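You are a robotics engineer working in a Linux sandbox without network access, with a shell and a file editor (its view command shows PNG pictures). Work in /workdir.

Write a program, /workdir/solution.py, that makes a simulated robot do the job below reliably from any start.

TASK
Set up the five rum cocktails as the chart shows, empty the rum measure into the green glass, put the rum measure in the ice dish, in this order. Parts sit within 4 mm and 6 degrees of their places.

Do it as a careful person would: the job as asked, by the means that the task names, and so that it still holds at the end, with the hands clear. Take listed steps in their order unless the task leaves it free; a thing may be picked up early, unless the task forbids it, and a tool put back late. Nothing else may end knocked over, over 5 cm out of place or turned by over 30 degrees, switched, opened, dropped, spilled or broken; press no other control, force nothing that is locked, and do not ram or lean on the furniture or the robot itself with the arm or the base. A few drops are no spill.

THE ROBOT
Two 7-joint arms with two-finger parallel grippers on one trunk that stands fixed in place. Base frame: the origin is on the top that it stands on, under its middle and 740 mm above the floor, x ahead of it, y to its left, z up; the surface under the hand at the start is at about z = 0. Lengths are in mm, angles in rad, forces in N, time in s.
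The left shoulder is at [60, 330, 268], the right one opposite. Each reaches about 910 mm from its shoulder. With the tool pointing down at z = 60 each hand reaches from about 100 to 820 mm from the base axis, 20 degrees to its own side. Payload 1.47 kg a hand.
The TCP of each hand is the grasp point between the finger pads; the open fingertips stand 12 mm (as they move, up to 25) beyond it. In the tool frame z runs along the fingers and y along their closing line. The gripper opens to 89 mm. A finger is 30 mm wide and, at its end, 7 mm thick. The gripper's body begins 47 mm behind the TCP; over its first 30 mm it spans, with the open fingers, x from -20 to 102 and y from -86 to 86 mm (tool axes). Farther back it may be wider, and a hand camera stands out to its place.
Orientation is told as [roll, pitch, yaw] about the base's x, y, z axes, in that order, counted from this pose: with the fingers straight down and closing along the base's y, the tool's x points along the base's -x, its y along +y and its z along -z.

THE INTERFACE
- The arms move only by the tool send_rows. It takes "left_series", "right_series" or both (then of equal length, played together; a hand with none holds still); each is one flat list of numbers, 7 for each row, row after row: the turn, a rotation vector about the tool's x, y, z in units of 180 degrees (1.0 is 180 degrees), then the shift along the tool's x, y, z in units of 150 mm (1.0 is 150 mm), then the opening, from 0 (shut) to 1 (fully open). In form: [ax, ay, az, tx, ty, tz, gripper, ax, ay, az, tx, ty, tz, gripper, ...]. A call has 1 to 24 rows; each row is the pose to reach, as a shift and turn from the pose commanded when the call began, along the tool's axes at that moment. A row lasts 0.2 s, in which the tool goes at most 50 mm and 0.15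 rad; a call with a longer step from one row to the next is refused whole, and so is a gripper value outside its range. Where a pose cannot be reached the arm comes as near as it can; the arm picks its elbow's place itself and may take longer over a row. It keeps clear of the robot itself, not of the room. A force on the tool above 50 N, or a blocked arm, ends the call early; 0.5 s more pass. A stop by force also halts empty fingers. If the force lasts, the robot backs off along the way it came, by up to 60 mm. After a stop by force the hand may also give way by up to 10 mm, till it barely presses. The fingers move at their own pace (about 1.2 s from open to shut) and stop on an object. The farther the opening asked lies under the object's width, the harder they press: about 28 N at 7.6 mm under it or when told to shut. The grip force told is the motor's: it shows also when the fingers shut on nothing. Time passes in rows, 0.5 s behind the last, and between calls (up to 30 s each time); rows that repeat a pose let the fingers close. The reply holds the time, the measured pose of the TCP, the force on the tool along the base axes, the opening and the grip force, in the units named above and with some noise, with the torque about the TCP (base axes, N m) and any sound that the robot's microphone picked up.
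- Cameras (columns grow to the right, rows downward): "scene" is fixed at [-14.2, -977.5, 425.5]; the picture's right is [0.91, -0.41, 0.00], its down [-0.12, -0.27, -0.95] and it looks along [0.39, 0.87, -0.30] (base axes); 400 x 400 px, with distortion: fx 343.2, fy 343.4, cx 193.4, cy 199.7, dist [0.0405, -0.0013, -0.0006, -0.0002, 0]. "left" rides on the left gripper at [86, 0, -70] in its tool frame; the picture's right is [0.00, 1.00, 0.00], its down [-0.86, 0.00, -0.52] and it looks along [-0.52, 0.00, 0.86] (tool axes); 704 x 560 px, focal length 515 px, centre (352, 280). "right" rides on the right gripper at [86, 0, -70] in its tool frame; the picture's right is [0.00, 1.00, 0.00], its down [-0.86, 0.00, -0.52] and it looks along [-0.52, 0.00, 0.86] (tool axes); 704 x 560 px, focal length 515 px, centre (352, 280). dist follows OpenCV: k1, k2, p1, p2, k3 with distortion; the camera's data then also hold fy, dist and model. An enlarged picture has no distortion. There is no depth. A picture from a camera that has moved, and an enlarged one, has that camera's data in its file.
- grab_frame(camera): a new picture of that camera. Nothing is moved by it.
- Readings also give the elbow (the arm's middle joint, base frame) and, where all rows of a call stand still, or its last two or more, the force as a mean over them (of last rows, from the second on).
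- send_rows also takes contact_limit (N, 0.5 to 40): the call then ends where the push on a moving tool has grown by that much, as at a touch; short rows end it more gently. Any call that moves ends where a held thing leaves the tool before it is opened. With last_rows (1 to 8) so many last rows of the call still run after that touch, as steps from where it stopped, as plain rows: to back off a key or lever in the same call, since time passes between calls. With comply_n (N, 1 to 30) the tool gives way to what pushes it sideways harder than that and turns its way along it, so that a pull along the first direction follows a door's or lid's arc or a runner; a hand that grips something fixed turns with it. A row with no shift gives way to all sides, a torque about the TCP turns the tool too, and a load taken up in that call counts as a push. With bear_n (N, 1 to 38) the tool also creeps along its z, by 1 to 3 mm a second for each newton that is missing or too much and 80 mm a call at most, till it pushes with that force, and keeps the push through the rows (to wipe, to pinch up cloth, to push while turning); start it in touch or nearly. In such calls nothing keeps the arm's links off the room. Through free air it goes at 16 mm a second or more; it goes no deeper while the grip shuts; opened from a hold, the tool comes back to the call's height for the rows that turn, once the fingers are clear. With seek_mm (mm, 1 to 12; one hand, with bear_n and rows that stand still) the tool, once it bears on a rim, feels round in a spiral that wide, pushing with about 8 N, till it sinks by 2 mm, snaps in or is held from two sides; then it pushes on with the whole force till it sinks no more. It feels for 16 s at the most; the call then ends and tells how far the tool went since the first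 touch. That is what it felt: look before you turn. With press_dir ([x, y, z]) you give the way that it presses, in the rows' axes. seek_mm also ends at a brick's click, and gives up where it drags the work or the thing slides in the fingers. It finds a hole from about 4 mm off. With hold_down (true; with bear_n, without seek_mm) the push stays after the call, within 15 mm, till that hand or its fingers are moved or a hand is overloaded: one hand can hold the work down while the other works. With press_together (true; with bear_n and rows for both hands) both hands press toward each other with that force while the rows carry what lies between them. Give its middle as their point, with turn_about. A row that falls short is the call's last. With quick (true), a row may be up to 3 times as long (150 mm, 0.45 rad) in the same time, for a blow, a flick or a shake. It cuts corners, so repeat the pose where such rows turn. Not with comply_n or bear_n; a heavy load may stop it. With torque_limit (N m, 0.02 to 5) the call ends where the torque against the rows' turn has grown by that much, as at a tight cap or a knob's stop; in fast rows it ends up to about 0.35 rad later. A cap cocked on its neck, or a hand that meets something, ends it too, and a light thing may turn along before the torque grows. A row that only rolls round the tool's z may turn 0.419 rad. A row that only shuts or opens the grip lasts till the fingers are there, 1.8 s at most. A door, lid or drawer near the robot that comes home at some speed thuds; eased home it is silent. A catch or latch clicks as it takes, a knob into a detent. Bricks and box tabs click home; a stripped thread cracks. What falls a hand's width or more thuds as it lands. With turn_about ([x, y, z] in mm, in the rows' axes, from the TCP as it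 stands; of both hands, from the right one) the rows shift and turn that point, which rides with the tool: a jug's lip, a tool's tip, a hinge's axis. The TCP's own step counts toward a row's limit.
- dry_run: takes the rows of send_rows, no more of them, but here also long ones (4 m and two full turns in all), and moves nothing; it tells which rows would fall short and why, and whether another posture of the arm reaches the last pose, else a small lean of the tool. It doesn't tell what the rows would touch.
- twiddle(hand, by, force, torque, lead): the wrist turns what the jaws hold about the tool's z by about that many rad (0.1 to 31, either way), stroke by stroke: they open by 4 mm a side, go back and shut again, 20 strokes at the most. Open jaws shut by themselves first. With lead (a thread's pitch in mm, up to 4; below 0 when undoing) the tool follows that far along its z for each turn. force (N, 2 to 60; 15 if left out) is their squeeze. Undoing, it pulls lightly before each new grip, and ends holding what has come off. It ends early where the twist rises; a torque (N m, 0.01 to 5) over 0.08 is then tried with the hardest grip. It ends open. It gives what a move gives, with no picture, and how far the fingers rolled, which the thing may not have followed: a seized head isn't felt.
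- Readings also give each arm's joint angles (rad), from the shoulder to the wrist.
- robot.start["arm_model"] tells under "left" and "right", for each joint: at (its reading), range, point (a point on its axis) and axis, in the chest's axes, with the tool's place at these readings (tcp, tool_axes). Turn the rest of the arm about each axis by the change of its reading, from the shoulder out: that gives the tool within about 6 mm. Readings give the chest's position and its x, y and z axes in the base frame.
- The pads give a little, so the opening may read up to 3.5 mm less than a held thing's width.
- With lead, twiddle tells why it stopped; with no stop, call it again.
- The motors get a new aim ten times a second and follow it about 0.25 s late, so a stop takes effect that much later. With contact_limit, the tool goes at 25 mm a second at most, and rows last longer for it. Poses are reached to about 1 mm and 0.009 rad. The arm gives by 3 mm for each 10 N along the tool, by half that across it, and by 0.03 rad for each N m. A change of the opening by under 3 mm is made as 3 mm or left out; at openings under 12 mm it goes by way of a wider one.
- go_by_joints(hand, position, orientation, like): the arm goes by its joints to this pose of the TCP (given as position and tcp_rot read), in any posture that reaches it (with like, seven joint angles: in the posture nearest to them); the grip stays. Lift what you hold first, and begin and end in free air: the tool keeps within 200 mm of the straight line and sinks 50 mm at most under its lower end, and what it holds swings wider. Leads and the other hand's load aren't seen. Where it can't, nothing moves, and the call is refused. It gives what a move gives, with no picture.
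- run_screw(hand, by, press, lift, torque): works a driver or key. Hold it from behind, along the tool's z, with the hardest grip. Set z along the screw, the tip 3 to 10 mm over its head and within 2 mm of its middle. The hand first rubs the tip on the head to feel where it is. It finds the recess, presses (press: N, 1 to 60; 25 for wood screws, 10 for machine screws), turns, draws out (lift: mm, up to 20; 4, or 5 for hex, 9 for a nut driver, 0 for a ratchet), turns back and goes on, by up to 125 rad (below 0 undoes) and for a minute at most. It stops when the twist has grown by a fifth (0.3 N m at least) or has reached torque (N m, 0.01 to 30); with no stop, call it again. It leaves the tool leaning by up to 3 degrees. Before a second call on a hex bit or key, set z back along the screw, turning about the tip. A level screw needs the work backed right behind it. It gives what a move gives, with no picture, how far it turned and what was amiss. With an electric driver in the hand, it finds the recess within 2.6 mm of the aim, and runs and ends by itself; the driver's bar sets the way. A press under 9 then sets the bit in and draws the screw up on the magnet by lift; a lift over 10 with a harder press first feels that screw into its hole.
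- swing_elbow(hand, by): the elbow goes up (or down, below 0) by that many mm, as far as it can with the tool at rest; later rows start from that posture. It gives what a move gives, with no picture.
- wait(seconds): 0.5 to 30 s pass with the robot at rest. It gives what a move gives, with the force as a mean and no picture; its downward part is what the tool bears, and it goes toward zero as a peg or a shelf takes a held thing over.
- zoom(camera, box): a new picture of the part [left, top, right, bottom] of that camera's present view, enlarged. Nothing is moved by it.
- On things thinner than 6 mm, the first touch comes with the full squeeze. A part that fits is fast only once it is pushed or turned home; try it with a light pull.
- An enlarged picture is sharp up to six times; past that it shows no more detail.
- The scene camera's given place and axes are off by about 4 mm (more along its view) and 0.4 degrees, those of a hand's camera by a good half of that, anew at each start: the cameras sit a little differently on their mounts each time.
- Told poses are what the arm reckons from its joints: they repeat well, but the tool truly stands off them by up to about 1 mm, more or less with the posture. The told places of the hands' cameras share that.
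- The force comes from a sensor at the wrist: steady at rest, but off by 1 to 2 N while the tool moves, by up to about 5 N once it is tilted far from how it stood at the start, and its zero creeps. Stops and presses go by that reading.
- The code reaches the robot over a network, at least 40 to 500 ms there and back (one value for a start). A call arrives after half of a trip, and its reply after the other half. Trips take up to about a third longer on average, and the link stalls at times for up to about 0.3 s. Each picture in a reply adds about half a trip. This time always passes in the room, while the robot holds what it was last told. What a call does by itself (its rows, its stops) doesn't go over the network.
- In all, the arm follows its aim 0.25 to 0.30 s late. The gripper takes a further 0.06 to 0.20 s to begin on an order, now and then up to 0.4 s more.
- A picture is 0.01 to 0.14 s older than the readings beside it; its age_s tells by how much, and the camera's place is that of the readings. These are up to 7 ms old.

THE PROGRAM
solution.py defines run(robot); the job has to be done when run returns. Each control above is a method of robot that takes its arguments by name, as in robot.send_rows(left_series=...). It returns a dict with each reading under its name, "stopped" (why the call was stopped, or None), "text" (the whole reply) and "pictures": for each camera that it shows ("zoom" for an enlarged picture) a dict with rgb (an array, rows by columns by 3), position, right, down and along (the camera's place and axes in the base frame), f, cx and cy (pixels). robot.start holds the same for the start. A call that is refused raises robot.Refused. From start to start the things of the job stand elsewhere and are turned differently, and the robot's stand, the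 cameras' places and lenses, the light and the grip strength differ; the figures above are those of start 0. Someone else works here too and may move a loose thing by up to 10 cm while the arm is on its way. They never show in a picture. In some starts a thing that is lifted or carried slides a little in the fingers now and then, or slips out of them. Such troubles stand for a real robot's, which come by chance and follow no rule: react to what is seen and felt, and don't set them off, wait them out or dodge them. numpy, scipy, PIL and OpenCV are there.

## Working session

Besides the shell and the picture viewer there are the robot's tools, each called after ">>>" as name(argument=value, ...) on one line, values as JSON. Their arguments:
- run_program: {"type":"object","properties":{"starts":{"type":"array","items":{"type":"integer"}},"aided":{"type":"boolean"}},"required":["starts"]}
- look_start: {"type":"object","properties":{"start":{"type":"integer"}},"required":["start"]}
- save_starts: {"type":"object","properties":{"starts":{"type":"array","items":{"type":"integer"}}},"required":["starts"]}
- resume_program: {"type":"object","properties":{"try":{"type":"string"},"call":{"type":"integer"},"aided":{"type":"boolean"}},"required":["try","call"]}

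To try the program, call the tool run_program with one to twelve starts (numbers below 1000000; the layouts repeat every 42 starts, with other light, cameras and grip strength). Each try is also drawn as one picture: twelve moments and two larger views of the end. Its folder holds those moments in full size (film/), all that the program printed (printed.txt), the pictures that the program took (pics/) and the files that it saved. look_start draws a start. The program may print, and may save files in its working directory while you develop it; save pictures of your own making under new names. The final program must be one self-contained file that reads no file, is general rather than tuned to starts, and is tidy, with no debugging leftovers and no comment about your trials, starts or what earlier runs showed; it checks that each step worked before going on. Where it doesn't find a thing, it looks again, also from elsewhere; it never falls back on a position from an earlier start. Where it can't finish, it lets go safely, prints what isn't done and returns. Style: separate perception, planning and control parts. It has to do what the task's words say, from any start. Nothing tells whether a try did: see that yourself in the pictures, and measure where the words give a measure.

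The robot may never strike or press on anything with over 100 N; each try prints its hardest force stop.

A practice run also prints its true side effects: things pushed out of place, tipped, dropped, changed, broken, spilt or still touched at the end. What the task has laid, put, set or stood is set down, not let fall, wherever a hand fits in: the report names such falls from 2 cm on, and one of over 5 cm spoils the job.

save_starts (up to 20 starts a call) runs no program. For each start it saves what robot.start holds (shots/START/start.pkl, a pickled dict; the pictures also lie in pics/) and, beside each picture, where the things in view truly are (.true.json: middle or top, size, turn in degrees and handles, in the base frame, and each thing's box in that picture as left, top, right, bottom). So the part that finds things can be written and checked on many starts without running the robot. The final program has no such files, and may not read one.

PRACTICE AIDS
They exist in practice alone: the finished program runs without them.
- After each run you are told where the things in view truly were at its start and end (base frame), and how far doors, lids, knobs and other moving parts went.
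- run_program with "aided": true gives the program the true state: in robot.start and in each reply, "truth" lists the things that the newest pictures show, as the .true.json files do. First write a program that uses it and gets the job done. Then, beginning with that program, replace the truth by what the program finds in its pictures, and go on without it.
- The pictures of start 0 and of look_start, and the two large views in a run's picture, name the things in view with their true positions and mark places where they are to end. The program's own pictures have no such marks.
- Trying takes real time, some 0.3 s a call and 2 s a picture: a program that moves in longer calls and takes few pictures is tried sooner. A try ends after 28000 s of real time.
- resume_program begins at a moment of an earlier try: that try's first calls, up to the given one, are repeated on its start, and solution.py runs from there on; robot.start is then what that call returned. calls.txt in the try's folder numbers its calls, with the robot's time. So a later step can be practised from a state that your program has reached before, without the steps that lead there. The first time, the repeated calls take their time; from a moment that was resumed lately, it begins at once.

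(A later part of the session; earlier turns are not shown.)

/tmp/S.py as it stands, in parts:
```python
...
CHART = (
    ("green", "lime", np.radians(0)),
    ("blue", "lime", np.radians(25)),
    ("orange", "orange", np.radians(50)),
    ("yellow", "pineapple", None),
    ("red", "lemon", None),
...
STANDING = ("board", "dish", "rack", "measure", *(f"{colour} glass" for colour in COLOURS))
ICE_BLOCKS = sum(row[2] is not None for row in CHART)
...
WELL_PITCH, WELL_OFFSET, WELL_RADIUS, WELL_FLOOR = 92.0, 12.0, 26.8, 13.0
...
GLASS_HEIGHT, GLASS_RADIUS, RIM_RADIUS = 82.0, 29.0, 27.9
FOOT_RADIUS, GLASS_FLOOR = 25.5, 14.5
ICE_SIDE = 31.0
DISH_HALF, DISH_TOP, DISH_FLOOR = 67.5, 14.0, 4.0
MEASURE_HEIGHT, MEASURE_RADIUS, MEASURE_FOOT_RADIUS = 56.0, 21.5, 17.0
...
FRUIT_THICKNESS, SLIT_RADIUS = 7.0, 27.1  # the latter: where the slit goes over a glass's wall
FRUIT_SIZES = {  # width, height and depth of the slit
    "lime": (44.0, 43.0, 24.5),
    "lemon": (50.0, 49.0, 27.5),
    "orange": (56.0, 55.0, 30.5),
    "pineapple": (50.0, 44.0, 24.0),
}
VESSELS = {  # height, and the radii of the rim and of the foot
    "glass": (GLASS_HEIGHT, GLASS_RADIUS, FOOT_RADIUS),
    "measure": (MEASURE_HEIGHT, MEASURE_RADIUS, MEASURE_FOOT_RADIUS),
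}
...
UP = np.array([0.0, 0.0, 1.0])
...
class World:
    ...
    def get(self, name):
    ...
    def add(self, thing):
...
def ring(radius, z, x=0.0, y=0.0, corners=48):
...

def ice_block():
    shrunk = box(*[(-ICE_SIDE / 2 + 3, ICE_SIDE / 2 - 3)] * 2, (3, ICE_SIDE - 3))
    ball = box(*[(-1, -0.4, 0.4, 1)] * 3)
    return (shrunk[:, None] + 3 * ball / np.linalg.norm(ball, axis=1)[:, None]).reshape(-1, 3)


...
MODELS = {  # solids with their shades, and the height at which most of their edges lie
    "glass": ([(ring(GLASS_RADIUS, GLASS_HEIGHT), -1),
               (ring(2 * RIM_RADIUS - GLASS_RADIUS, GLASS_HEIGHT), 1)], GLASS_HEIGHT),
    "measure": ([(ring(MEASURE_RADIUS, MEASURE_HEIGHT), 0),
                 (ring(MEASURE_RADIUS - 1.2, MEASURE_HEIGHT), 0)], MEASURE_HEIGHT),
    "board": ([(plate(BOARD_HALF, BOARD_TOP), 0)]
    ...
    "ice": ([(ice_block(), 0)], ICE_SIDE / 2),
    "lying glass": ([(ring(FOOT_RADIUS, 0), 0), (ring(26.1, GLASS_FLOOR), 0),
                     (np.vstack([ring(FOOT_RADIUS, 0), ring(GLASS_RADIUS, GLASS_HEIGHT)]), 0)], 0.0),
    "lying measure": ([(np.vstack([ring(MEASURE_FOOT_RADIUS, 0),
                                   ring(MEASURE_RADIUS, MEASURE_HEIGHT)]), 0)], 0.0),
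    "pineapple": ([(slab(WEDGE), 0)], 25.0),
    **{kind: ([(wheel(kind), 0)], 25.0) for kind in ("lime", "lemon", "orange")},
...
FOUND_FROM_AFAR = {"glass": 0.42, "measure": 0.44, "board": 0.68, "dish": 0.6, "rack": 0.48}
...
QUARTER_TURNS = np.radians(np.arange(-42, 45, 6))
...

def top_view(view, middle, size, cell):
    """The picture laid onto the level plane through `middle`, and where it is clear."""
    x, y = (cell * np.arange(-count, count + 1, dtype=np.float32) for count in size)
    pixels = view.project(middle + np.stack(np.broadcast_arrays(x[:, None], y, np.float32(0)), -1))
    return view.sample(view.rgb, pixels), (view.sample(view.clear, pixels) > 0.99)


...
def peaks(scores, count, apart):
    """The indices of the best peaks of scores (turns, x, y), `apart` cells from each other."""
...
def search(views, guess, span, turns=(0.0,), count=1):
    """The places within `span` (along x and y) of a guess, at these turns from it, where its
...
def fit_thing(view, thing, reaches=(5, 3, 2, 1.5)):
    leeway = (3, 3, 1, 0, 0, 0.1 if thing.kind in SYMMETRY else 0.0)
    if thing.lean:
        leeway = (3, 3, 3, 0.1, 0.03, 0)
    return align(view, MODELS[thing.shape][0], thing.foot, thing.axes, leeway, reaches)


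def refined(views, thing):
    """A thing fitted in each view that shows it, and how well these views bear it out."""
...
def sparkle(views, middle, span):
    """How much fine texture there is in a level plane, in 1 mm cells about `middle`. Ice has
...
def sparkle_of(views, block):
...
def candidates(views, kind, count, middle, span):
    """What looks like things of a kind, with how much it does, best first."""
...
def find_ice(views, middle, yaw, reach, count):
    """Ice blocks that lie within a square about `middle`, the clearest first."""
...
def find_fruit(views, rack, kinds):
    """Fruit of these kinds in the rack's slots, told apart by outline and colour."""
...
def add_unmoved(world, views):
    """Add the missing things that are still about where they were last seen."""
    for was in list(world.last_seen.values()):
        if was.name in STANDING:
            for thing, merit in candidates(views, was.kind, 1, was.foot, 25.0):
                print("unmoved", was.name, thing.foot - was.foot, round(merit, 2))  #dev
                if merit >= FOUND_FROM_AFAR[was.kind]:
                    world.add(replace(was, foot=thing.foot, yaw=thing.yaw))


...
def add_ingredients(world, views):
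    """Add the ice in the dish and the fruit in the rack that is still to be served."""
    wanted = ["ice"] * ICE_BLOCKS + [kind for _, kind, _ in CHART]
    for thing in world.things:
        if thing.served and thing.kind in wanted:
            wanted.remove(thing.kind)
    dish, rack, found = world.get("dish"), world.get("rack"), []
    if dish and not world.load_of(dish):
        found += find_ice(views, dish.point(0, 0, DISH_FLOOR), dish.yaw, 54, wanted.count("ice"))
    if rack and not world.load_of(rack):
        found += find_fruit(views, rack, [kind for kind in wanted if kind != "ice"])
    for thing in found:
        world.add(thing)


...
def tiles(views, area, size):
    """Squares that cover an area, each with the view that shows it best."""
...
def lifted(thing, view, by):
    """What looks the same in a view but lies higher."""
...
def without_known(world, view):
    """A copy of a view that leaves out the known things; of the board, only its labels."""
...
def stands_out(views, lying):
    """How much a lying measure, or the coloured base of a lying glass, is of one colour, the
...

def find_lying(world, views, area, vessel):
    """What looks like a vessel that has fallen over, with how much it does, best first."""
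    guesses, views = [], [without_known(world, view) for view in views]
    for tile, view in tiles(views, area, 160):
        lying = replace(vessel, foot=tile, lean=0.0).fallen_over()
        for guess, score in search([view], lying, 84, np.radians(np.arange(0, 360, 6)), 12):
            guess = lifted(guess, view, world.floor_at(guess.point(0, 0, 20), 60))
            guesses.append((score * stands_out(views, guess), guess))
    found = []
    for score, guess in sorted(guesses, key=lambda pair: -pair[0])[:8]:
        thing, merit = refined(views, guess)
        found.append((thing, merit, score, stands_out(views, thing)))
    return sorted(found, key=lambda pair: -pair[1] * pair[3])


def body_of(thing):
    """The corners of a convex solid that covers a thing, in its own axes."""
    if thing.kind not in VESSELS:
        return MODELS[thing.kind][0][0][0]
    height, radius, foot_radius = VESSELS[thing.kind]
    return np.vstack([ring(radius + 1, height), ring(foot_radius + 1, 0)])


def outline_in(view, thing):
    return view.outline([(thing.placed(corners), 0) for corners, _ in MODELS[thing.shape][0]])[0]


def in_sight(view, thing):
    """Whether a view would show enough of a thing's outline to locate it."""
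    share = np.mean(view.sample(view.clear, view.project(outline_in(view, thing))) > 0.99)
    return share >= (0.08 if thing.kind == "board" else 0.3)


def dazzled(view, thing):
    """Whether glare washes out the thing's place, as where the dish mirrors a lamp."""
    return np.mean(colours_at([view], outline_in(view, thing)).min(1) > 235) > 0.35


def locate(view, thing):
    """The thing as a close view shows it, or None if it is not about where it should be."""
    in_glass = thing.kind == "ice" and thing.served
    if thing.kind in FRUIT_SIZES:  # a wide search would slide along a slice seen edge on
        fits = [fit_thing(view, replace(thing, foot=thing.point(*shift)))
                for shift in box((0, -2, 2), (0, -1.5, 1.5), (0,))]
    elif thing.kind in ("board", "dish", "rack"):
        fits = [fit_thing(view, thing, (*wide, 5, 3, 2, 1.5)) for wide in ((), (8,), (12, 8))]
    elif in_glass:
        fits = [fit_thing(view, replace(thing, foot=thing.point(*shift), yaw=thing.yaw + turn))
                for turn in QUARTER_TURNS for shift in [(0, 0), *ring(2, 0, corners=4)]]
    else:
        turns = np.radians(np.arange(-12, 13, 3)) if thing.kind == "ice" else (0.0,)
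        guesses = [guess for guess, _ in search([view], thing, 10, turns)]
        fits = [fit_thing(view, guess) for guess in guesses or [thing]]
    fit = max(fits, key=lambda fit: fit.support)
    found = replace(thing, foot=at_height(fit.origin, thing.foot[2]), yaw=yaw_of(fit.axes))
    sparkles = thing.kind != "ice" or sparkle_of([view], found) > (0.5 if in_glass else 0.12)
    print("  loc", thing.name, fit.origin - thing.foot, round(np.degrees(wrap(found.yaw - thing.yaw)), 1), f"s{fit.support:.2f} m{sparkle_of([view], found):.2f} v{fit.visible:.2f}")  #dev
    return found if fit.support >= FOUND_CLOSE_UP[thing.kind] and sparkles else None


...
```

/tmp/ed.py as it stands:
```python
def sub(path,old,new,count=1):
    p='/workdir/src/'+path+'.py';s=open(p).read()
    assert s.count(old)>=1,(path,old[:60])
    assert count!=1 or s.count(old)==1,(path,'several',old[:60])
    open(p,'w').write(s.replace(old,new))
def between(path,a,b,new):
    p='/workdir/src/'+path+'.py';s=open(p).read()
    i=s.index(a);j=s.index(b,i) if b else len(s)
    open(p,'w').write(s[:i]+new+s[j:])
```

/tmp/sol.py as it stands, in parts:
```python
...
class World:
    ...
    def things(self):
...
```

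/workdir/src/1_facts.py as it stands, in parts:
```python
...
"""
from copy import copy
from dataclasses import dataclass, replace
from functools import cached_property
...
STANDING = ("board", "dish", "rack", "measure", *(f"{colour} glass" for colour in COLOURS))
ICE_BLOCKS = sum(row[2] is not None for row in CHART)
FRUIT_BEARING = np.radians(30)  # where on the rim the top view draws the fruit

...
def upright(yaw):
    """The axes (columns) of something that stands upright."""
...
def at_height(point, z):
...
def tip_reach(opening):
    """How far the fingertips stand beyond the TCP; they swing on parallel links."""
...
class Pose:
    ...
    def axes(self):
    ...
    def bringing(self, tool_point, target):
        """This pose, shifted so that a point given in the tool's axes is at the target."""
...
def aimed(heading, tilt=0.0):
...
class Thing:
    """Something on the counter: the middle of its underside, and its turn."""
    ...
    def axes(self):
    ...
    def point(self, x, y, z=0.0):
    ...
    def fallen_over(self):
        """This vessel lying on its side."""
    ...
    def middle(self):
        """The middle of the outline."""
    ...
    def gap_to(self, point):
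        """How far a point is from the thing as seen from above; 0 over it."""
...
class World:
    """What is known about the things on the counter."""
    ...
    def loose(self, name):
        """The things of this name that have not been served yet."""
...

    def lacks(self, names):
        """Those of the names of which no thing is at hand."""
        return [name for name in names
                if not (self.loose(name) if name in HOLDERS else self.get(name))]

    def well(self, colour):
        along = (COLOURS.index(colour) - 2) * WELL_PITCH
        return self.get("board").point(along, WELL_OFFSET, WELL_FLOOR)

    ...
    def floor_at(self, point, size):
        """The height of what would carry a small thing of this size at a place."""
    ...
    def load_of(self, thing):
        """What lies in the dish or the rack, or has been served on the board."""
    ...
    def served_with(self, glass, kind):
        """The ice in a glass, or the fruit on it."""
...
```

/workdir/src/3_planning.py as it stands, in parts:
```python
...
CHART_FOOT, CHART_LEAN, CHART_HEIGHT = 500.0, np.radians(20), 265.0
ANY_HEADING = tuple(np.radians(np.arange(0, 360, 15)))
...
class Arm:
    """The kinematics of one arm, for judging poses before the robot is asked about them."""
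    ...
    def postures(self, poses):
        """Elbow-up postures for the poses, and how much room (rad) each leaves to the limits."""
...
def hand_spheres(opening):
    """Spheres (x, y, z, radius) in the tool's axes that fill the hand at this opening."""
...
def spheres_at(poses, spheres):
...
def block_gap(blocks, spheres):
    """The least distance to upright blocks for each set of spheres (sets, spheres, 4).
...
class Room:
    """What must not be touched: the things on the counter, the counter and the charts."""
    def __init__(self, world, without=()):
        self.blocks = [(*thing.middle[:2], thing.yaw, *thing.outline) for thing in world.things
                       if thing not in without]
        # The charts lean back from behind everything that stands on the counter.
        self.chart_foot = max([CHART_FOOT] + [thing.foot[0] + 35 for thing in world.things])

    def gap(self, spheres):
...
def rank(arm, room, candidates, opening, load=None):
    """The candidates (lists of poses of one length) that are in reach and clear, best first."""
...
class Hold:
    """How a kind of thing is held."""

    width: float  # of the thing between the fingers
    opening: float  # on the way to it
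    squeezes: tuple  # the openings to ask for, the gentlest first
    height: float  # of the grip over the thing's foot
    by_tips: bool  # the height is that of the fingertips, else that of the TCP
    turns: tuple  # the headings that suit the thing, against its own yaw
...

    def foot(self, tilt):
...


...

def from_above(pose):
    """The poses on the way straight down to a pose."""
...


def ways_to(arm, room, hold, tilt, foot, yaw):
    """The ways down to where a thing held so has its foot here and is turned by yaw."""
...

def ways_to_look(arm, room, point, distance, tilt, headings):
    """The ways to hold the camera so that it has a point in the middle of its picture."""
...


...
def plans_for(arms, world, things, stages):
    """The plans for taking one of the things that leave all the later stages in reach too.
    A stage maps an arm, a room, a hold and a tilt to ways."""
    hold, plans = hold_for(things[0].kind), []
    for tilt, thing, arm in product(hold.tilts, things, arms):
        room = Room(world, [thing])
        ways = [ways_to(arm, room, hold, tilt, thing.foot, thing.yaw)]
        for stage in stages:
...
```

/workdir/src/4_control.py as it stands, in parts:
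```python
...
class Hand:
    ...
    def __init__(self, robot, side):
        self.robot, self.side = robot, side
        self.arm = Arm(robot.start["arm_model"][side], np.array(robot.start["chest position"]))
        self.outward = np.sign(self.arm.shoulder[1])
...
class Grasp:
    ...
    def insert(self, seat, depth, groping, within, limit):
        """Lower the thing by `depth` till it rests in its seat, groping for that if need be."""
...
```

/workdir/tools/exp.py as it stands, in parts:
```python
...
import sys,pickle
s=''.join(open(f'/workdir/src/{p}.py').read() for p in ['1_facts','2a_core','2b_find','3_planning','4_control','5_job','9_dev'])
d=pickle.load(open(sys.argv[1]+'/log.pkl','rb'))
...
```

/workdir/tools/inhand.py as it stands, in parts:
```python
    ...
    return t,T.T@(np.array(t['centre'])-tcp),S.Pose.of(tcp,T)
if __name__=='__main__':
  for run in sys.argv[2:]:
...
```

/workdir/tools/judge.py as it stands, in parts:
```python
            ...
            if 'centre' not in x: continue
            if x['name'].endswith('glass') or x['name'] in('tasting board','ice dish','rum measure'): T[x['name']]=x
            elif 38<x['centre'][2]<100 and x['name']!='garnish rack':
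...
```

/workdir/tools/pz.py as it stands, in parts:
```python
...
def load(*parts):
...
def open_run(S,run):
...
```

```bash
cd /workdir && python3 -c "
import pickle,numpy as np
np.set_printoptions(precision=0,suppress=True)
D=pickle.load(open('/tmp/drops.pkl','rb'))
for d in D:
    if d['name']=='ice' or d['name']=='measure' or 'glass' in d['name']:
        t=d['t']
        print(d['run'][-2:],d['n'],d['name'][:6],t and (round(np.hypot(*(t['centre']-d['spot'])[:2])),t['centre'],t['yaw'],t['tilt']))
"; cat tools/pz.py
```

```text
18 49 ice (136, [304.0, 444.0, 16.0], -23.0, 0)
18 146 ice (89, [242.0, 412.0, 16.0], 84.0, 0)
18 209 red gl (102, [357.0, 344.0, 27.0], 127.0, 88)
18 248 orange (85, [242.0, 344.0, 49.0], 28.0, 88)
18 284 blue g (87, [434.0, 281.0, 28.0], -138.0, 88)
19 49 ice None
19 139 ice (93, [356.0, 123.0, 38.0], 38.0, 0)
19 200 orange (172, [139.0, 14.0, 28.0], 49.0, 88)
19 230 red gl (129, [312.0, 25.0, 50.0], -1.0, 88)
19 260 blue g None
19 294 yellow (99, [488.0, -67.0, 28.0], -83.0, 88)
19 329 measur (99, [464.0, 117.0, 19.0], -4.0, 85)
20 49 ice (39, [293.0, 263.0, 16.0], -177.0, 180)
20 146 ice (56, [292.0, 192.0, 16.0], -174.0, 0)
20 208 red gl (150, [459.0, -2.0, 28.0], -12.0, 88)
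20 241 yellow (107, [424.0, -242.0, 28.0], -122.0, 88)
20 272 blue g (160, [395.0, 41.0, 27.0], -24.0, 88)
20 306 green  (149, [458.0, -159.0, 28.0], -99.0, 88)
21 48 ice (19, [252.0, 347.0, 16.0], -87.0, 0)
21 142 ice (46, [235.0, 260.0, 29.0], 156.0, 0)
21 204 red gl (117, [394.0, 128.0, 28.0], -60.0, 88)
21 238 green  (113, [468.0, 15.0, 27.0], 102.0, 88)
21 269 blue g (111, [422.0, 328.0, 28.0], 137.0, 88)
21 305 orange (143, [442.0, 131.0, 28.0], -63.0, 88)
21 336 measur (64, [331.0, 343.0, 19.0], 43.0, 85)
22 85 ice (112, [285.0, 368.0, 16.0], 109.0, 0)
22 186 ice (124, [271.0, 343.0, 16.0], -89.0, 180)
22 251 yellow (159, [469.0, -97.0, 28.0], -124.0, 88)
22 282 orange (118, [500.0, 51.0, 28.0], -27.0, 88)
22 317 blue g (205, [371.0, 213.0, 27.0], -3.0, 88)
22 344 green  (117, [414.0, -168.0, 28.0], -111.0, 88)
22 378 measur (114, [360.0, 358.0, 19.0], 175.0, 85)
23 49 ice (107, [330.0, 401.0, 20.0], 171.0, 0)
23 140 ice (81, [355.0, 384.0, 20.0], 110.0, 90)
23 201 red gl (22, [394.0, -16.0, 41.0], 90.0, 0)
23 232 green  (101, [507.0, -119.0, 29.0], 165.0, 84)
23 277 blue g (193, [460.0, 234.0, 27.0], -152.0, 88)
"""perception test helpers"""
import sys,types,glob,pickle,json,cv2,numpy as np
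sys.path.insert(0,'/workdir/tools')
from data import frames,picture
from mont import mont
np.set_printoptions(precision=2,suppress=True,linewidth=170)
def load(*parts):
    S=types.ModuleType('S');sys.modules['S']=S
    src=''.join(open(f'/workdir/src/{p}.py').read() for p in parts)
    open('/tmp/S.py','w').write(src)
    exec(compile(src,'/tmp/S.py','exec'),S.__dict__);return S
def tool_of(S,r,side):
    return np.array(r[side+'_position'],float),S.Rotation.from_euler('xyz',r[side+'_tcp_rot']).as_matrix()@S.TOOL_DOWN
def view_of(S,fr,cam=None):
    p=picture(fr);t=tool_of(S,fr['r'],fr['side'])
    v=S.View(p['rgb'],cam or S.Camera.as_told(p,*t),*t);v.hide_fingers(fr['width']);return v
def start_view(S,n,side,cal=True):
    d=pickle.load(open(f'/workdir/shots/{n}/start.pkl','rb'))
    p={k:(np.array(v) if isinstance(v,(list,tuple)) else v) for k,v in d['pictures'][side].items()}
    t=tool_of(S,d,side);c=S.Camera.as_told(p,*t)
    if cal: c=S.calibrated(c,[p['rgb']])
    v=S.View(p['rgb'],c,*t);v.hide_fingers(d[side+'_width'])
    v.truth=json.load(open(glob.glob(f'/workdir/shots/{n}/pics/*{side}.true.json')[0]));return v
def load_run(S,run):
    F=frames('/workdir/runs/'+run);cams={}
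    for side in('left','right'):
        G=[f for f in F if f['side']==side and f['step'] and f['step'][0]=='survey' and f['width']>88]
        cams[side]=S.calibrated(S.Camera.as_told(picture(G[0]),*tool_of(S,G[0]['r'],side)),[picture(f)['rgb'] for f in G])
    for f in F: f['view']=lambda f=f: view_of(S,f,cams[f['side']])
    return F,cams
RUNS=['024_start26','024_start5','024_start8','024_start17','020_start0','020_start2']
def draw(view,solids=(),origin=None,axes=None,im=None,col=(0,255,0),k=1):
    if im is None:
        im=cv2.resize((view.rgb*(0.6+0.4*view.clear[...,None])).astype(np.uint8)[:,:,::-1],None,fx=k,fy=k,interpolation=cv2.INTER_CUBIC)
    if solids:
        P=view.outline([(origin+c@axes.T,s) for c,s in solids])[0]
        for u in (view.project(P)+0.5)*k-0.5: cv2.circle(im,(int(u[0]*8),int(u[1]*8)),8,col,-1,cv2.LINE_AA,3)
    return im
def rect(v,o,u,w,hu,hw,s,grid=10):
    a=np.arange(-hu*s,hu*s+1)/s;b=np.arange(-hw*s,hw*s+1)/s
    P=np.array(o,float)+a[None,:,None]*np.array(u)+b[::-1,None,None]*np.array(w)
    uv=v.project(P).astype(np.float32)
    im=np.clip(cv2.remap(v.rgb,uv,None,cv2.INTER_CUBIC),0,255).astype(np.uint8)[:,:,::-1].copy()
    if grid:
        ov=im.copy()
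        for x in range(-int(hu//grid)*grid,int(hu)+1,grid): cv2.line(ov,(int((x+hu)*s),0),(int((x+hu)*s),9999),(255,255,0) if x else (255,0,255),1)
        for y in range(-int(hw//grid)*grid,int(hw)+1,grid): cv2.line(ov,(0,int((hw-y)*s)),(9999,int((hw-y)*s)),(255,255,0) if y else (255,0,255),1)
        im=cv2.addWeighted(im,.6,ov,.4,0)
    return im
def tr(f,name): return [t for t in f['truth'] if t['name'].startswith(name)]
NAMES={'glass':'glass','measure':'rum measure','board':'tasting board','dish':'dish','rack':'garnish rack','ice':'ice block'}
def truths(T,kind):
    """list of (foot,yaw,name) from truth entries"""
    out={}
    for t in T:
        n=t['name']
        if n==NAMES.get(kind) or (kind=='glass' and n.endswith('glass')) or n.startswith(kind+' w'):
            p=np.array([*t.get('centre',t.get('top'))[:2],t.get('foot_top_z',[0])[0]],float)
            out[tuple(p)]=(p,np.radians(t['yaw']),n)
        if kind=='rack' and n=='orange wheel' and t['foot_top_z'][0]==5 and not any(x['name']=='garnish rack' for x in T):
            a=np.radians(t['yaw']);p=np.array([t['centre'][0]+68*np.sin(a),t['centre'][1]-68*np.cos(a),0]);out[tuple(p)]=(p,a,'rack')
    return list(out.values())
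def load_sets(S):
    out=[]
    for a,d,t in pickle.load(open('/tmp/sets.pkl','rb')):
        v=S.View.__new__(S.View);v.__dict__.update(d);v.camera=S.Camera(**d['camera'])
        out.append((a,v,t['things'] if isinstance(t,dict) else t))
    return out
def wake(v):
    import copy
    w=copy.copy(v);w.rgb=v.rgb.astype(np.float32);w.clear=v.clear.astype(np.float32);return w
def open_run(S,run):
    run=run if '/' in run else '/workdir/runs/'+run
    F=frames(run);pts=pickle.load(open(run+'/log.pkl','rb'))['points']
    cams={s:S.Camera(**h['cam']) for s,h in zip(('left','right'),pts[-1]['hands'])} if len(pts)>1 else {s:(lambda G:S.calibrated(S.Camera.as_told(picture(G[0]),*tool_of(S,G[0]['r'],s)),[picture(f)['rgb'] for f in G]))([f for f in F if f['side']==s and f['width']>88][:4]) for s in('left','right')}
    for f in F: f['view']=lambda f=f: view_of(S,f,cams[f['side']])
    return {f['n']:f for f in F}
def grid(ims,cols,path='/tmp/o.png',k=1):
    ims=[cv2.resize(i,None,fx=k,fy=k,interpolation=cv2.INTER_AREA) for i in ims] if k!=1 else list(ims)
    ims+=[ims[0]*0]*(-len(ims)%cols)
    cv2.imwrite(path,np.vstack([np.hstack(ims[i:i+cols]) for i in range(0,len(ims),cols)]))
def nearest_truth(f,words):
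    tcp=np.array(f['r'][f['side']+'_position'])
    t=min((t for t in f['truth'] if 'centre' in t and any(w in t['name'] for w in words)),key=lambda t:np.hypot(*(np.array(t['centre'])-tcp)[:2]))
    return t,np.array([*t['centre'][:2],t['foot_top_z'][0]],float),np.radians(t['yaw'])
def crop(im,v,p,w,h,k=1):
    u=((v.project(np.array(p,float))+0.5)*k).astype(int);im=cv2.copyMakeBorder(im,h,h,w,w,0)
    x,y=np.clip(u[0],0,704*k),np.clip(u[1],0,560*k)
    return im[y+h//2:y+h//2+h,x+w//2:x+w//2+w].copy()
```

```bash
cd /workdir && rm -rf src_bak4 && cp -r src src_bak4 && cat > /tmp/m1.py <<'EOF'
import sys;sys.path.insert(0,'/tmp')
from ed import *
# ---- facts
sub('1_facts','from copy import copy\n','from collections import Counter\nfrom copy import copy\n')
sub('1_facts','ICE_BLOCKS = sum(row[2] is not None for row in CHART)\n',
 'NEEDED = Counter([*STANDING, *(row[1] for row in CHART),\n                  *("ice" for row in CHART if row[2] is not None)])\n')
between('1_facts','    def lacks(self','    def well(','''    def unserved(self, name):
        """How many things of this name are still to be served."""
        return NEEDED[name] - sum(thing.served for thing in self.things if thing.name == name)

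    def lacks(self, names):
        """Those of the names of which a thing has gone missing, or is needed and not at hand."""
        return [name for name in names
                if name in self.last_seen or (self.unserved(name) and not self.loose(name))]

''')
# ---- find
sub('2b_find','''    "lying glass": ([(ring(FOOT_RADIUS, 0), 0), (ring(26.1, GLASS_FLOOR), 0),
                     (np.vstack([ring(FOOT_RADIUS, 0), ring(GLASS_RADIUS, GLASS_HEIGHT)]), 0)], 0.0),
    "lying measure": ([(np.vstack([ring(MEASURE_FOOT_RADIUS, 0),
                                   ring(MEASURE_RADIUS, MEASURE_HEIGHT)]), 0)], 0.0),
''','''    "lying glass": ([(ring(FOOT_RADIUS, 0), 0), (ring(26.1, GLASS_FLOOR), 0), (cone("glass"), 0)],
                    0.0),
    "lying measure": ([(cone("measure"), 0)], 0.0),
''')
sub('2b_find','''def ice_block():''','''def cone(kind, margin=0.0):
    """The corners of a vessel's outside."""
    height, radius, foot_radius = VESSELS[kind]
    return np.vstack([ring(radius + margin, height), ring(foot_radius + margin, 0)])


def ice_block():''')
between('2b_find','def body_of(thing)','def outline_in','')
sub('2b_find','def top_view(view','''def body_of(thing):
    """The corners of a convex solid that covers a thing, in its own axes."""
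    return cone(thing.kind, 1.0) if thing.kind in VESSELS else MODELS[thing.kind][0][0][0]


def top_view(view''')
sub('2b_find','leeway = (3, 3, 3, 0.1, 0.03, 0)','leeway = (1.5, 3, 3, 0.1, 0.03, 0)')
sub('2b_find','        if was.name in STANDING:\n','        if was.name in STANDING and not was.lean:\n')
between('2b_find','    wanted = ["ice"] * ICE_BLOCKS','    for thing in found:\n        world.add(thing)','''    dish, rack, found = world.get("dish"), world.get("rack"), []
    if dish and not world.load_of(dish):
        count = world.unserved("ice") - len(world.loose("ice"))
        found += find_ice(views, dish.point(0, 0, DISH_FLOOR), dish.yaw, 54, count)
    if rack and not world.load_of(rack):
        kinds = [kind for kind in FRUIT_SIZES for _ in range(world.unserved(kind))]
        found += find_fruit(views, rack, kinds)
''')
between('2b_find','def find_lying(','def outline_in','''def find_lying(world, views, area, vessel):
    """What looks like a vessel that has fallen over, the likeliest first."""
    guesses = []
    for tile, view in tiles(views, area, 160):
        lying = replace(vessel, foot=tile, lean=0.0).fallen_over()
        for guess, score in search([view], lying, 84, np.radians(np.arange(0, 360, 6)), 12):
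            guess = lifted(guess, view, world.floor_at(guess.point(0, 0, 20), 60))
            guesses.append((score * stands_out(views, guess), guess))
    fits = [refined(views, guess) for _, guess in sorted(guesses, key=lambda pair: -pair[0])[:8]]
    fits = [(merit * stands_out(views, thing), thing) for thing, merit in fits]
    print("  lying", [(thing.middle.round().tolist(), round(merit, 2)) for merit, thing in fits])  #dev
    return [thing for merit, thing in sorted(fits, key=lambda pair: -pair[0]) if merit > 0.15]


def find_on_top(world, views, area, vessel):
    """What looks like a vessel that stands on the board or in the dish."""
    found = []
    for guess, _ in candidates(views, vessel.kind, 4, area[0] + WELL_FLOOR * UP, area[1]):
        floor = world.floor_at(guess.foot, 2 * FOOT_RADIUS - 6)
        thing, merit = refined(views, Thing(vessel.kind, at_height(guess.foot, floor), 0.0,
                                            vessel.colour))
        print("  on top", thing.foot, round(merit, 2))  #dev
        if floor and merit >= FOUND_FROM_AFAR[vessel.kind]:
            found.append(thing)
    return found


def find_stray_ice(world, views, area):
    """What looks like a block of ice outside the dish, the likeliest first."""
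    guesses = []
    for tile, view in tiles(views, area, 160):
        scores = cv2.blur(sparkle(views, tile + ICE_SIDE / 2 * UP, 100), (27, 27))
        for _, x, y in peaks(scores[None, 16:-16, 16:-16] - 0.1, 3, ICE_SIDE):
            guess = Thing("ice", tile + [x - 84, y - 84, 0])
            guess = lifted(guess, view, world.floor_at(guess.foot, ICE_SIDE))
            guesses += [(score * sparkle_of(views, block), block)
                        for block, score in search([view], guess, 9, QUARTER_TURNS)]
    print("  stray", [(thing.foot.round().tolist(), round(float(merit), 2)) for merit, thing in sorted(guesses, key=lambda pair: -pair[0])[:4]])  #dev
    return [block for _, block in sorted(guesses, key=lambda pair: -pair[0])]


def find_fallen(world, views, area, name):
    """Guesses at where a missing vessel or block of ice has fallen, to be looked at closely."""
    was, views = world.last_seen.get(name), [without_known(world, view) for view in views]
    if name == "ice":
        glasses = [thing for thing in world.things if thing.kind == "glass" and thing.served
                   and not world.served_with(thing, "ice")]
        return [Thing("ice", glass.foot + GLASS_FLOOR * UP, served=True) for glass in glasses
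                if was and glass.gap_to(was.foot) < 40] + find_stray_ice(world, views, area)[:3]
    if was and was.kind in VESSELS:
        return find_on_top(world, views, area, was) + find_lying(world, views, area, was)[:3]
    return []


''')
sub('2b_find','''turns = np.radians(np.arange(-12, 13, 3)) if thing.kind == "ice" else (0.0,)''','''turns = np.radians(np.arange(-12, 13, 3)) if thing.kind == "ice" or thing.lean else (0.0,)''')
# ---- planning
sub('3_planning','''        self.chart_foot = max([CHART_FOOT] + [thing.foot[0] + 35 for thing in world.things])''',
'''        self.chart_foot = max([CHART_FOOT] + [thing.middle[0] + (18 if thing.lean else 35)
                                              for thing in world.things])''')
between('3_planning','    by_tips: bool','def from_above','''    depth: float  # how far beyond the TCP the grip is
    turns: tuple  # the headings that suit the thing, against its own yaw
    tilts: tuple  # the tilts that may be used while the thing is upright, the best first
    lead: float = 0.0  # how far the grip moves to the fingers' lower corner for each rad of tilt

    def foot(self, tilt):
        """Where the thing's foot is in the tool's axes."""
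        return [-self.lead * tilt, 0, self.depth] - aimed(0, tilt).axes[2] * self.height


def hold_for(shape):
    leans = (0.0, 0.25, -0.25, 0.45, -0.45, 0.65, -0.65)
    if shape in FRUIT_SIZES:  # barely squeezed: fruit is soft
        return Hold(FRUIT_THICKNESS, 18.0, (6.3, 6.15, 6.0), FRUIT_SIZES[shape][1] - 14,
                    tip_reach(FRUIT_THICKNESS), (0, np.pi), leans)
    if shape == "ice":  # by its top edge: the fingers do not fit into a glass with it
        return Hold(ICE_SIDE, 46.0, (26.0,), ICE_SIDE - 7, tip_reach(ICE_SIDE), ANY_HEADING[::6],
                    leans, 12.0)
    aslant = (1.1, 0.95, 1.25, 0.8, 1.4, -0.8, -0.65)  # so that it can be turned upright
    return {
        "glass": Hold(57.0, 76.0, (50.0,), 62.0, 0.0, ANY_HEADING, (0.0, 0.3, 0.6, -0.3, 0.85)),
        # The hand leans against the way that the measure will be tipped.
        "measure": Hold(42.0, 66.0, (36.0,), 40.0, 0.0, ANY_HEADING, (0.95, 1.1, 0.8, -0.65, -0.8)),
        "lying glass": Hold(55.5, 76.0, (47.0,), 48.0, 6.0, ANY_HEADING, aslant),
        "lying measure": Hold(40.0, 62.0, (33.0,), 36.0, 13.0, ANY_HEADING, aslant),
    }[shape]


def over_lying(thing, tilt):
    """The aim of a hand on a lying vessel that has this tilt once the vessel is upright."""
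    return aimed(thing.yaw + np.pi * (tilt > 0), tilt - np.sign(tilt) * thing.lean)


''')
sub('3_planning','''def ways_to_look(''','''def ways_to_take(arm, room, hold, tilt, thing):
    if not thing.lean:
        return ways_to(arm, room, hold, tilt, thing.foot, thing.yaw)
    pose = over_lying(thing, tilt).bringing(hold.foot(tilt), thing.foot)
    return rank(arm, room, [from_above(pose)], hold.opening)


def ways_to_look(''')
sub('3_planning','hold_for(things[0].kind), []','hold_for(things[0].shape), []')
sub('3_planning','ways = [ways_to(arm, room, hold, tilt, thing.foot, thing.yaw)]','ways = [ways_to_take(arm, room, hold, tilt, thing)]')
EOF
python3 /tmp/m1.py && grep -n ICE_BLOCKS src/*.py
cat > /tmp/d5.py <<'EOF'
import sys,time;sys.path.insert(0,'/workdir/tools')
from pz import *
from multiprocessing import Pool
S=load('1_facts','2a_core','2b_find','3_planning');S.print=lambda *a:0
D=pickle.load(open('/tmp/drops.pkl','rb'))
def world_at(run,n,skip=None):
    L=pickle.load(open(run+'/log.pkl','rb'))['log'];w=S.World();T={}
    for e in L[:n]:
        for x in e.get('truth') or []:
            if x['name'] in('tasting board','ice dish','garnish rack','rum measure') or x['name'].endswith('glass'): T[x['name']]=x
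    for n,x in T.items():
        k={'tasting board':'board','ice dish':'dish','garnish rack':'rack','rum measure':'measure'}.get(n,'glass')
        if x['tilt']<5 and x['centre'][2]<60: w.things.append(S.Thing(k,np.array([*x['centre'][:2],0.]),np.radians(x['yaw']),n.split()[0] if k=='glass' else None))
    return w
def job(d):
    F=open_run(S,d['run']);V=[F[n]['view']() for n in d['frames']];w=world_at(d['run'],d['frames'][0])
    g='glass' in d['name']
    if d['name']=='ice':
        w.last_seen['ice']=S.Thing('ice',d['spot']);out=[]
        S.print=lambda *a:out.append(a)
        R=S.find_fallen(w,V,(d['spot'],230),'ice')
        return f"{d['run'][-2:]}-{d['n']} ice {d['t']['centre']} {[round(np.hypot(*(r.foot-d['t']['centre'])[:2])) for r in R]} {[m for _,m in out[-1][1]]}"
    was=S.Thing('glass' if g else 'measure',d['spot'],0,d['name'].split()[0] if g else None);w.last_seen[was.name]=was
    R=S.find_fallen(w,V,(d['spot'],230),was.name)
    st=pickle.load(open(d['run']+'/log.pkl','rb'))['start']
    arms=[S.Arm(st['arm_model'][s],np.array(st['chest position'])) for s in('left','right')]
    w.add(R[0]);P=S.plans_for(arms,w,[R[0]],[])
    return f"{d['run'][-2:]}-{d['n']} {d['name'][:6]} {R[0].middle.round()} {np.degrees(R[0].yaw):.0f} {[round(np.hypot(*(r.middle-d['t']['centre'])[:2])) for r in R]} "+' '.join(f"{'LR'[arms.index(p.arm)]}{p.tilt}:{p.merit:.1f}" for p in sorted(P,key=lambda p:-p.merit)[:4])
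if __name__=='__main__':
  sel=[d for d in D if d['t'] and (d['name']=='ice' if sys.argv[1]=='ice' else d['t']['tilt']>80 and ('glass' in d['name'] or d['name']=='measure'))]
  with Pool(2) as P: print(*P.map(job,sel),sep='\n')
EOF
python3 /tmp/d5.py ice; python3 /tmp/d5.py v
```

```text
18-49 ice [304.0, 444.0, 16.0] [2, 156, 244] [0.29, 0.03, 0.03, 0.03]
18-146 ice [242.0, 412.0, 16.0] [68, 1, 1] [0.27, 0.26, 0.25, 0.07]
19-139 ice [356.0, 123.0, 38.0] [1, 3, 291] [0.22, 0.2, 0.12, 0.09]
20-49 ice [293.0, 263.0, 16.0] [1, 191, 199] [0.26, 0.06, 0.05, 0.04]
20-146 ice [292.0, 192.0, 16.0] [1, 72, 11] [0.26, 0.24, 0.13, 0.04]
21-48 ice [252.0, 347.0, 16.0] [161, 161, 117] [0.35, 0.35, 0.31, 0.3]
21-142 ice [235.0, 260.0, 29.0] [2, 89, 178] [0.34, 0.3, 0.27, 0.15]
22-85 ice [285.0, 368.0, 16.0] [1, 163, 161] [0.28, 0.06, 0.05, 0.05]
22-186 ice [271.0, 343.0, 16.0] [42, 0, 19] [0.29, 0.26, 0.1, 0.08]
23-49 ice [330.0, 401.0, 20.0] [227, 328, 232] [0.13, 0.13, 0.1, 0.08]
23-140 ice [355.0, 384.0, 20.0] [246, 271, 245] [0.21, 0.19, 0.14, 0.1]
18-209 red gl [358. 344.  27.] 47 [1, 13, 94] 
18-248 orange [240. 346.  49.] 122 [3, 13, 20] L-0.65:0.3
18-284 blue g [436. 279.  27.] 317 [3, 65] 
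19-200 orange [149.   4.  27.] 138 [14, 355, 205] R1.25:1.9 R1.4:1.8 R1.1:1.8 R0.95:1.3
19-230 red gl [312.  26.  49.] 91 [1, 164, 32] R1.1:2.4 R1.25:2.3 R0.95:2.3 R0.8:2.1
19-294 yellow [490. -67.  27.] 12 [2, 360, 65] 
19-329 measur [464. 119.  19.] 89 [2, 180, 169] R1.25:2.2 R1.4:2.2 L1.1:2.0 R1.1:2.0
20-208 red gl [460.   2.  27.] 50 [4, 4, 4] 
20-241 yellow [ 425. -240.   27.] 322 [2] 
20-272 blue g [395.  45.  27.] 62 [4, 64] 
20-306 green  [ 457. -158.   27.] 348 [2] 
21-204 red gl [396. 130.  27.] 30 [2, 27, 21] R1.25:2.3 L1.25:2.2 R1.4:2.2 L1.4:1.9
21-238 green  [472.  15.  27.] 12 [4] 
21-269 blue g [425. 331.  27.] 40 [4, 3, 9] L1.4:1.8
21-305 orange [444. 132.  27.] 29 [2, 117, 205] 
21-336 measur [331. 344.  19.] 127 [1, 1, 118] L-0.8:1.7 L1.4:1.6 L0.8:1.6 L0.95:1.6
22-251 yellow [470. -98.  27.] 324 [1, 66] L1.4:1.5 R1.4:1.3
22-282 orange [503.  56.  27.] 61 [6, 10, 139] 
22-317 blue g [370. 215.  27.] 91 [2, 66] 
22-344 green  [ 417. -167.   27.] 338 [3] 
22-378 measur [359. 358.  19.] 79 [1, 5, 209] L1.1:2.3 L0.95:2.2 L0.8:2.1 L1.25:2.0
23-232 green  [ 508. -118.   27.] 40 [1] 
23-277 blue g [460. 236.  27.] 115 [2, 65, 13] 
```

```bash
cd /workdir && cat > /tmp/d6.py <<'EOF'
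import sys;sys.path.insert(0,'/tmp')
from d5 import *
for d in D:
    if not(d['t'] and d['t']['tilt']>80 and 'glass' in d['name']): continue
    w=world_at(d['run'],d['frames'][0]);t=d['t']
    st=pickle.load(open(d['run']+'/log.pkl','rb'))['start']
    arms=[S.Arm(st['arm_model'][s],np.array(st['chest position'])) for s in('left','right')]
    F=open_run(S,d['run']);V=[F[n]['view']() for n in d['frames']]
    was=S.Thing('glass',d['spot'],0,d['name'].split()[0]);w.last_seen[was.name]=was
    if 'R' not in d: d['R']=S.dataclasses_asdict if 0 else S.find_fallen(w,V,(d['spot'],230),was.name)[0].__dict__
    th=S.Thing(**d['R']);w.add(th);room=S.Room(w,[th]);hold=S.hold_for(th.shape)
    o=[]
    for tilt in(1.1,1.4,-0.8,1.53,-1.53,-1.9):
        p=S.over_lying(th,tilt).bringing(hold.foot(tilt),th.foot);ps=S.from_above(p)
        sp=S.spheres_at(ps,S.hand_spheres(hold.opening))
        g=S.block_gap(room.blocks,sp).min();room2=S.Room(S.World());room2.chart_foot=room.chart_foot
        o.append(f"{tilt}: b{g:.0f} c{room2.gap(sp).min():.0f} s{max(a.postures(ps)[1].min() for a in arms):.1f}")
    print(d['run'][-2:],d['n'],th.middle.round(),round(np.degrees(th.yaw)),round(room.chart_foot),' | '.join(o))
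pickle.dump(D,open('/tmp/drops.pkl','wb'))
EOF
python3 /tmp/d6.py; python3 - <<'EOF'
import json,glob
for n in (18,19,20,21,22,23):
    f=glob.glob(f'/workdir/shots/{n}/pics/*scene.true.json')
    if f:
        T=json.load(open(f[0]));T=T['things'] if isinstance(T,dict) else T
        print(n,[(t['name'],t.get('centre',t.get('top')),t.get('size'),t.get('yaw')) for t in T if 'chart' in t['name'] or 'card' in t['name'] or 'board' in t['name']])
EOF
```

```text
18 209 [358. 344.  27.] 47 526 1.1: b-16 c22 s0.6 | 1.4: b1 c25 s0.2 | -0.8: b-10 c21 s0.2 | 1.53: b14 c27 s0.1 | -1.53: b22 c27 s0.1 | -1.9: b13 c23 s0.3
18 248 [240. 346.  49.] 122 526 1.1: b13 c44 s-0.1 | 1.4: b16 c47 s-0.1 | -0.8: b11 c43 s-0.0 | 1.53: b17 c49 s-0.1 | -1.53: b17 c49 s-0.1 | -1.9: b13 c45 s0.4
18 284 [436. 279.  27.] 317 526 1.1: b-24 c3 s0.7 | 1.4: b-24 c25 s0.3 | -0.8: b-24 c-6 s0.2 | 1.53: b-23 c27 s0.2 | -1.53: b-23 c27 s0.2 | -1.9: b-21 c23 s-0.1
19 200 [149.   4.  27.] 138 538 1.1: b88 c22 s0.5 | 1.4: b88 c25 s0.2 | -0.8: b88 c21 s0.3 | 1.53: b87 c27 s0.1 | -1.53: b87 c27 s0.1 | -1.9: b49 c23 s0.6
19 230 [312.  26.  49.] 91 538 1.1: b12 c44 s0.8 | 1.4: b15 c47 s0.4 | -0.8: b11 c43 s0.3 | 1.53: b17 c49 s0.3 | -1.53: b17 c49 s0.3 | -1.9: b13 c45 s0.7
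19 294 [490. -67.  27.] 12 538 1.1: b88 c-66 s0.7 | 1.4: b89 c-38 s0.6 | -0.8: b88 c-83 s0.1 | 1.53: b89 c-24 s0.5 | -1.53: b77 c23 s0.5 | -1.9: b35 c23 s0.2
20 208 [460.   2.  27.] 50 511 1.1: b26 c-24 s0.6 | 1.4: b27 c-1 s0.6 | -0.8: b13 c-30 s0.7 | 1.53: b24 c9 s0.4 | -1.53: b21 c10 s0.3 | -1.9: b-1 c11 s0.4
20 241 [ 425. -240.   27.] 322 511 1.1: b-32 c-7 s0.6 | 1.4: b-28 c17 s0.3 | -0.8: b-29 c-18 s0.3 | 1.53: b-24 c27 s0.2 | -1.53: b-24 c27 s0.2 | -1.9: b-22 c23 s0.1
20 272 [395.  45.  27.] 62 511 1.1: b-4 c22 s0.7 | 1.4: b-4 c25 s0.5 | -0.8: b-4 c21 s0.6 | 1.53: b-4 c27 s0.3 | -1.53: b-4 c27 s0.2 | -1.9: b-4 c23 s0.5
20 306 [ 457. -158.   27.] 348 500 1.1: b1 c-70 s0.8 | 1.4: b-6 c-43 s0.4 | -0.8: b2 c-87 s0.2 | 1.53: b-12 c-29 s0.6 | -1.53: b-12 c18 s0.6 | -1.9: b-18 c18 s0.1
21 204 [396. 130.  27.] 30 500 1.1: b11 c1 s0.6 | 1.4: b10 c25 s0.6 | -0.8: b11 c-13 s0.4 | 1.53: b5 c27 s0.4 | -1.53: b5 c27 s0.3 | -1.9: b-11 c23 s0.1
21 238 [472.  15.  27.] 12 500 1.1: b22 c-84 s0.8 | 1.4: b23 c-57 s0.6 | -0.8: b22 c-101 s0.4 | 1.53: b20 c-43 s0.4 | -1.53: b20 c4 s0.4 | -1.9: b-4 c4 s0.1
21 269 [425. 331.  27.] 40 500 1.1: b1 c-15 s0.7 | 1.4: b8 c9 s0.3 | -0.8: b-6 c-25 s0.2 | 1.53: b11 c21 s0.1 | -1.53: b11 c27 s0.1 | -1.9: b9 c23 s0.3
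21 305 [444. 132.  27.] 29 500 1.1: b136 c-45 s0.7 | 1.4: b137 c-19 s0.6 | -0.8: b137 c-59 s0.4 | 1.53: b136 c-6 s0.5 | -1.53: b114 c22 s0.3 | -1.9: b72 c22 s0.1
22 251 [470. -98.  27.] 324 543 1.1: b27 c-21 s0.7 | 1.4: b26 c4 s0.6 | -0.8: b26 c-32 s0.5 | 1.53: b20 c16 s0.5 | -1.53: b20 c27 s0.3 | -1.9: b6 c23 s0.2
22 282 [503.  56.  27.] 61 524 1.1: b-15 c-36 s0.5 | 1.4: b-15 c-26 s0.6 | -0.8: b-6 c-47 s0.7 | 1.53: b-14 c-22 s0.5 | -1.53: b-14 c-22 s0.3 | -1.9: b-9 c-18 s0.5
22 317 [370. 215.  27.] 91 500 1.1: b-4 c22 s0.2 | 1.4: b-4 c25 s0.4 | -0.8: b-4 c21 s0.4 | 1.53: b-4 c27 s0.6 | -1.53: b-4 c27 s0.4 | -1.9: b-4 c23 s0.4
22 344 [ 417. -167.   27.] 338 500 1.1: b59 c-26 s0.7 | 1.4: b58 c0 s0.5 | -0.8: b60 c-42 s0.3 | 1.53: b58 c14 s0.5 | -1.53: b58 c27 s0.5 | -1.9: b35 c23 s0.0
23 232 [ 508. -118.   27.] 40 526 1.1: b-26 c-68 s0.7 | 1.4: b-26 c-44 s0.6 | -0.8: b-25 c-78 s0.4 | 1.53: b-28 c-32 s0.6 | -1.53: b-28 c-19 s0.6 | -1.9: b-31 c-18 s0.6
23 277 [460. 236.  27.] 115 531 1.1: b-23 c22 s0.1 | 1.4: b-24 c25 s0.1 | -0.8: b-23 c21 s0.3 | 1.53: b-24 c27 s0.2 | -1.53: b-24 c27 s0.2 | -1.9: b-26 c18 s0.6
18 [('tasting board', [224.0, 116.0, 11.0], [480.0, 112.0, 22.0], 82.0)]
19 [('tasting board', [327.0, -90.0, 11.0], [480.0, 112.0, 22.0], -91.0), ('recipe chart', [643.0, 127.0, 133.0], [420.0, 193.0, 265.0], -91.0)]
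20 [('tasting board', [273.0, -101.0, 11.0], [480.0, 112.0, 22.0], -101.0), ('recipe chart', [661.0, 171.0, 133.0], [420.0, 193.0, 265.0], -91.0)]
21 [('tasting board', [220.0, 72.0, 11.0], [480.0, 112.0, 22.0], -91.0)]
22 [('tasting board', [272.0, 28.0, 11.0], [480.0, 112.0, 22.0], -93.0)]
23 [('tasting board', [290.0, -93.0, 11.0], [480.0, 112.0, 22.0], -89.0)]
```

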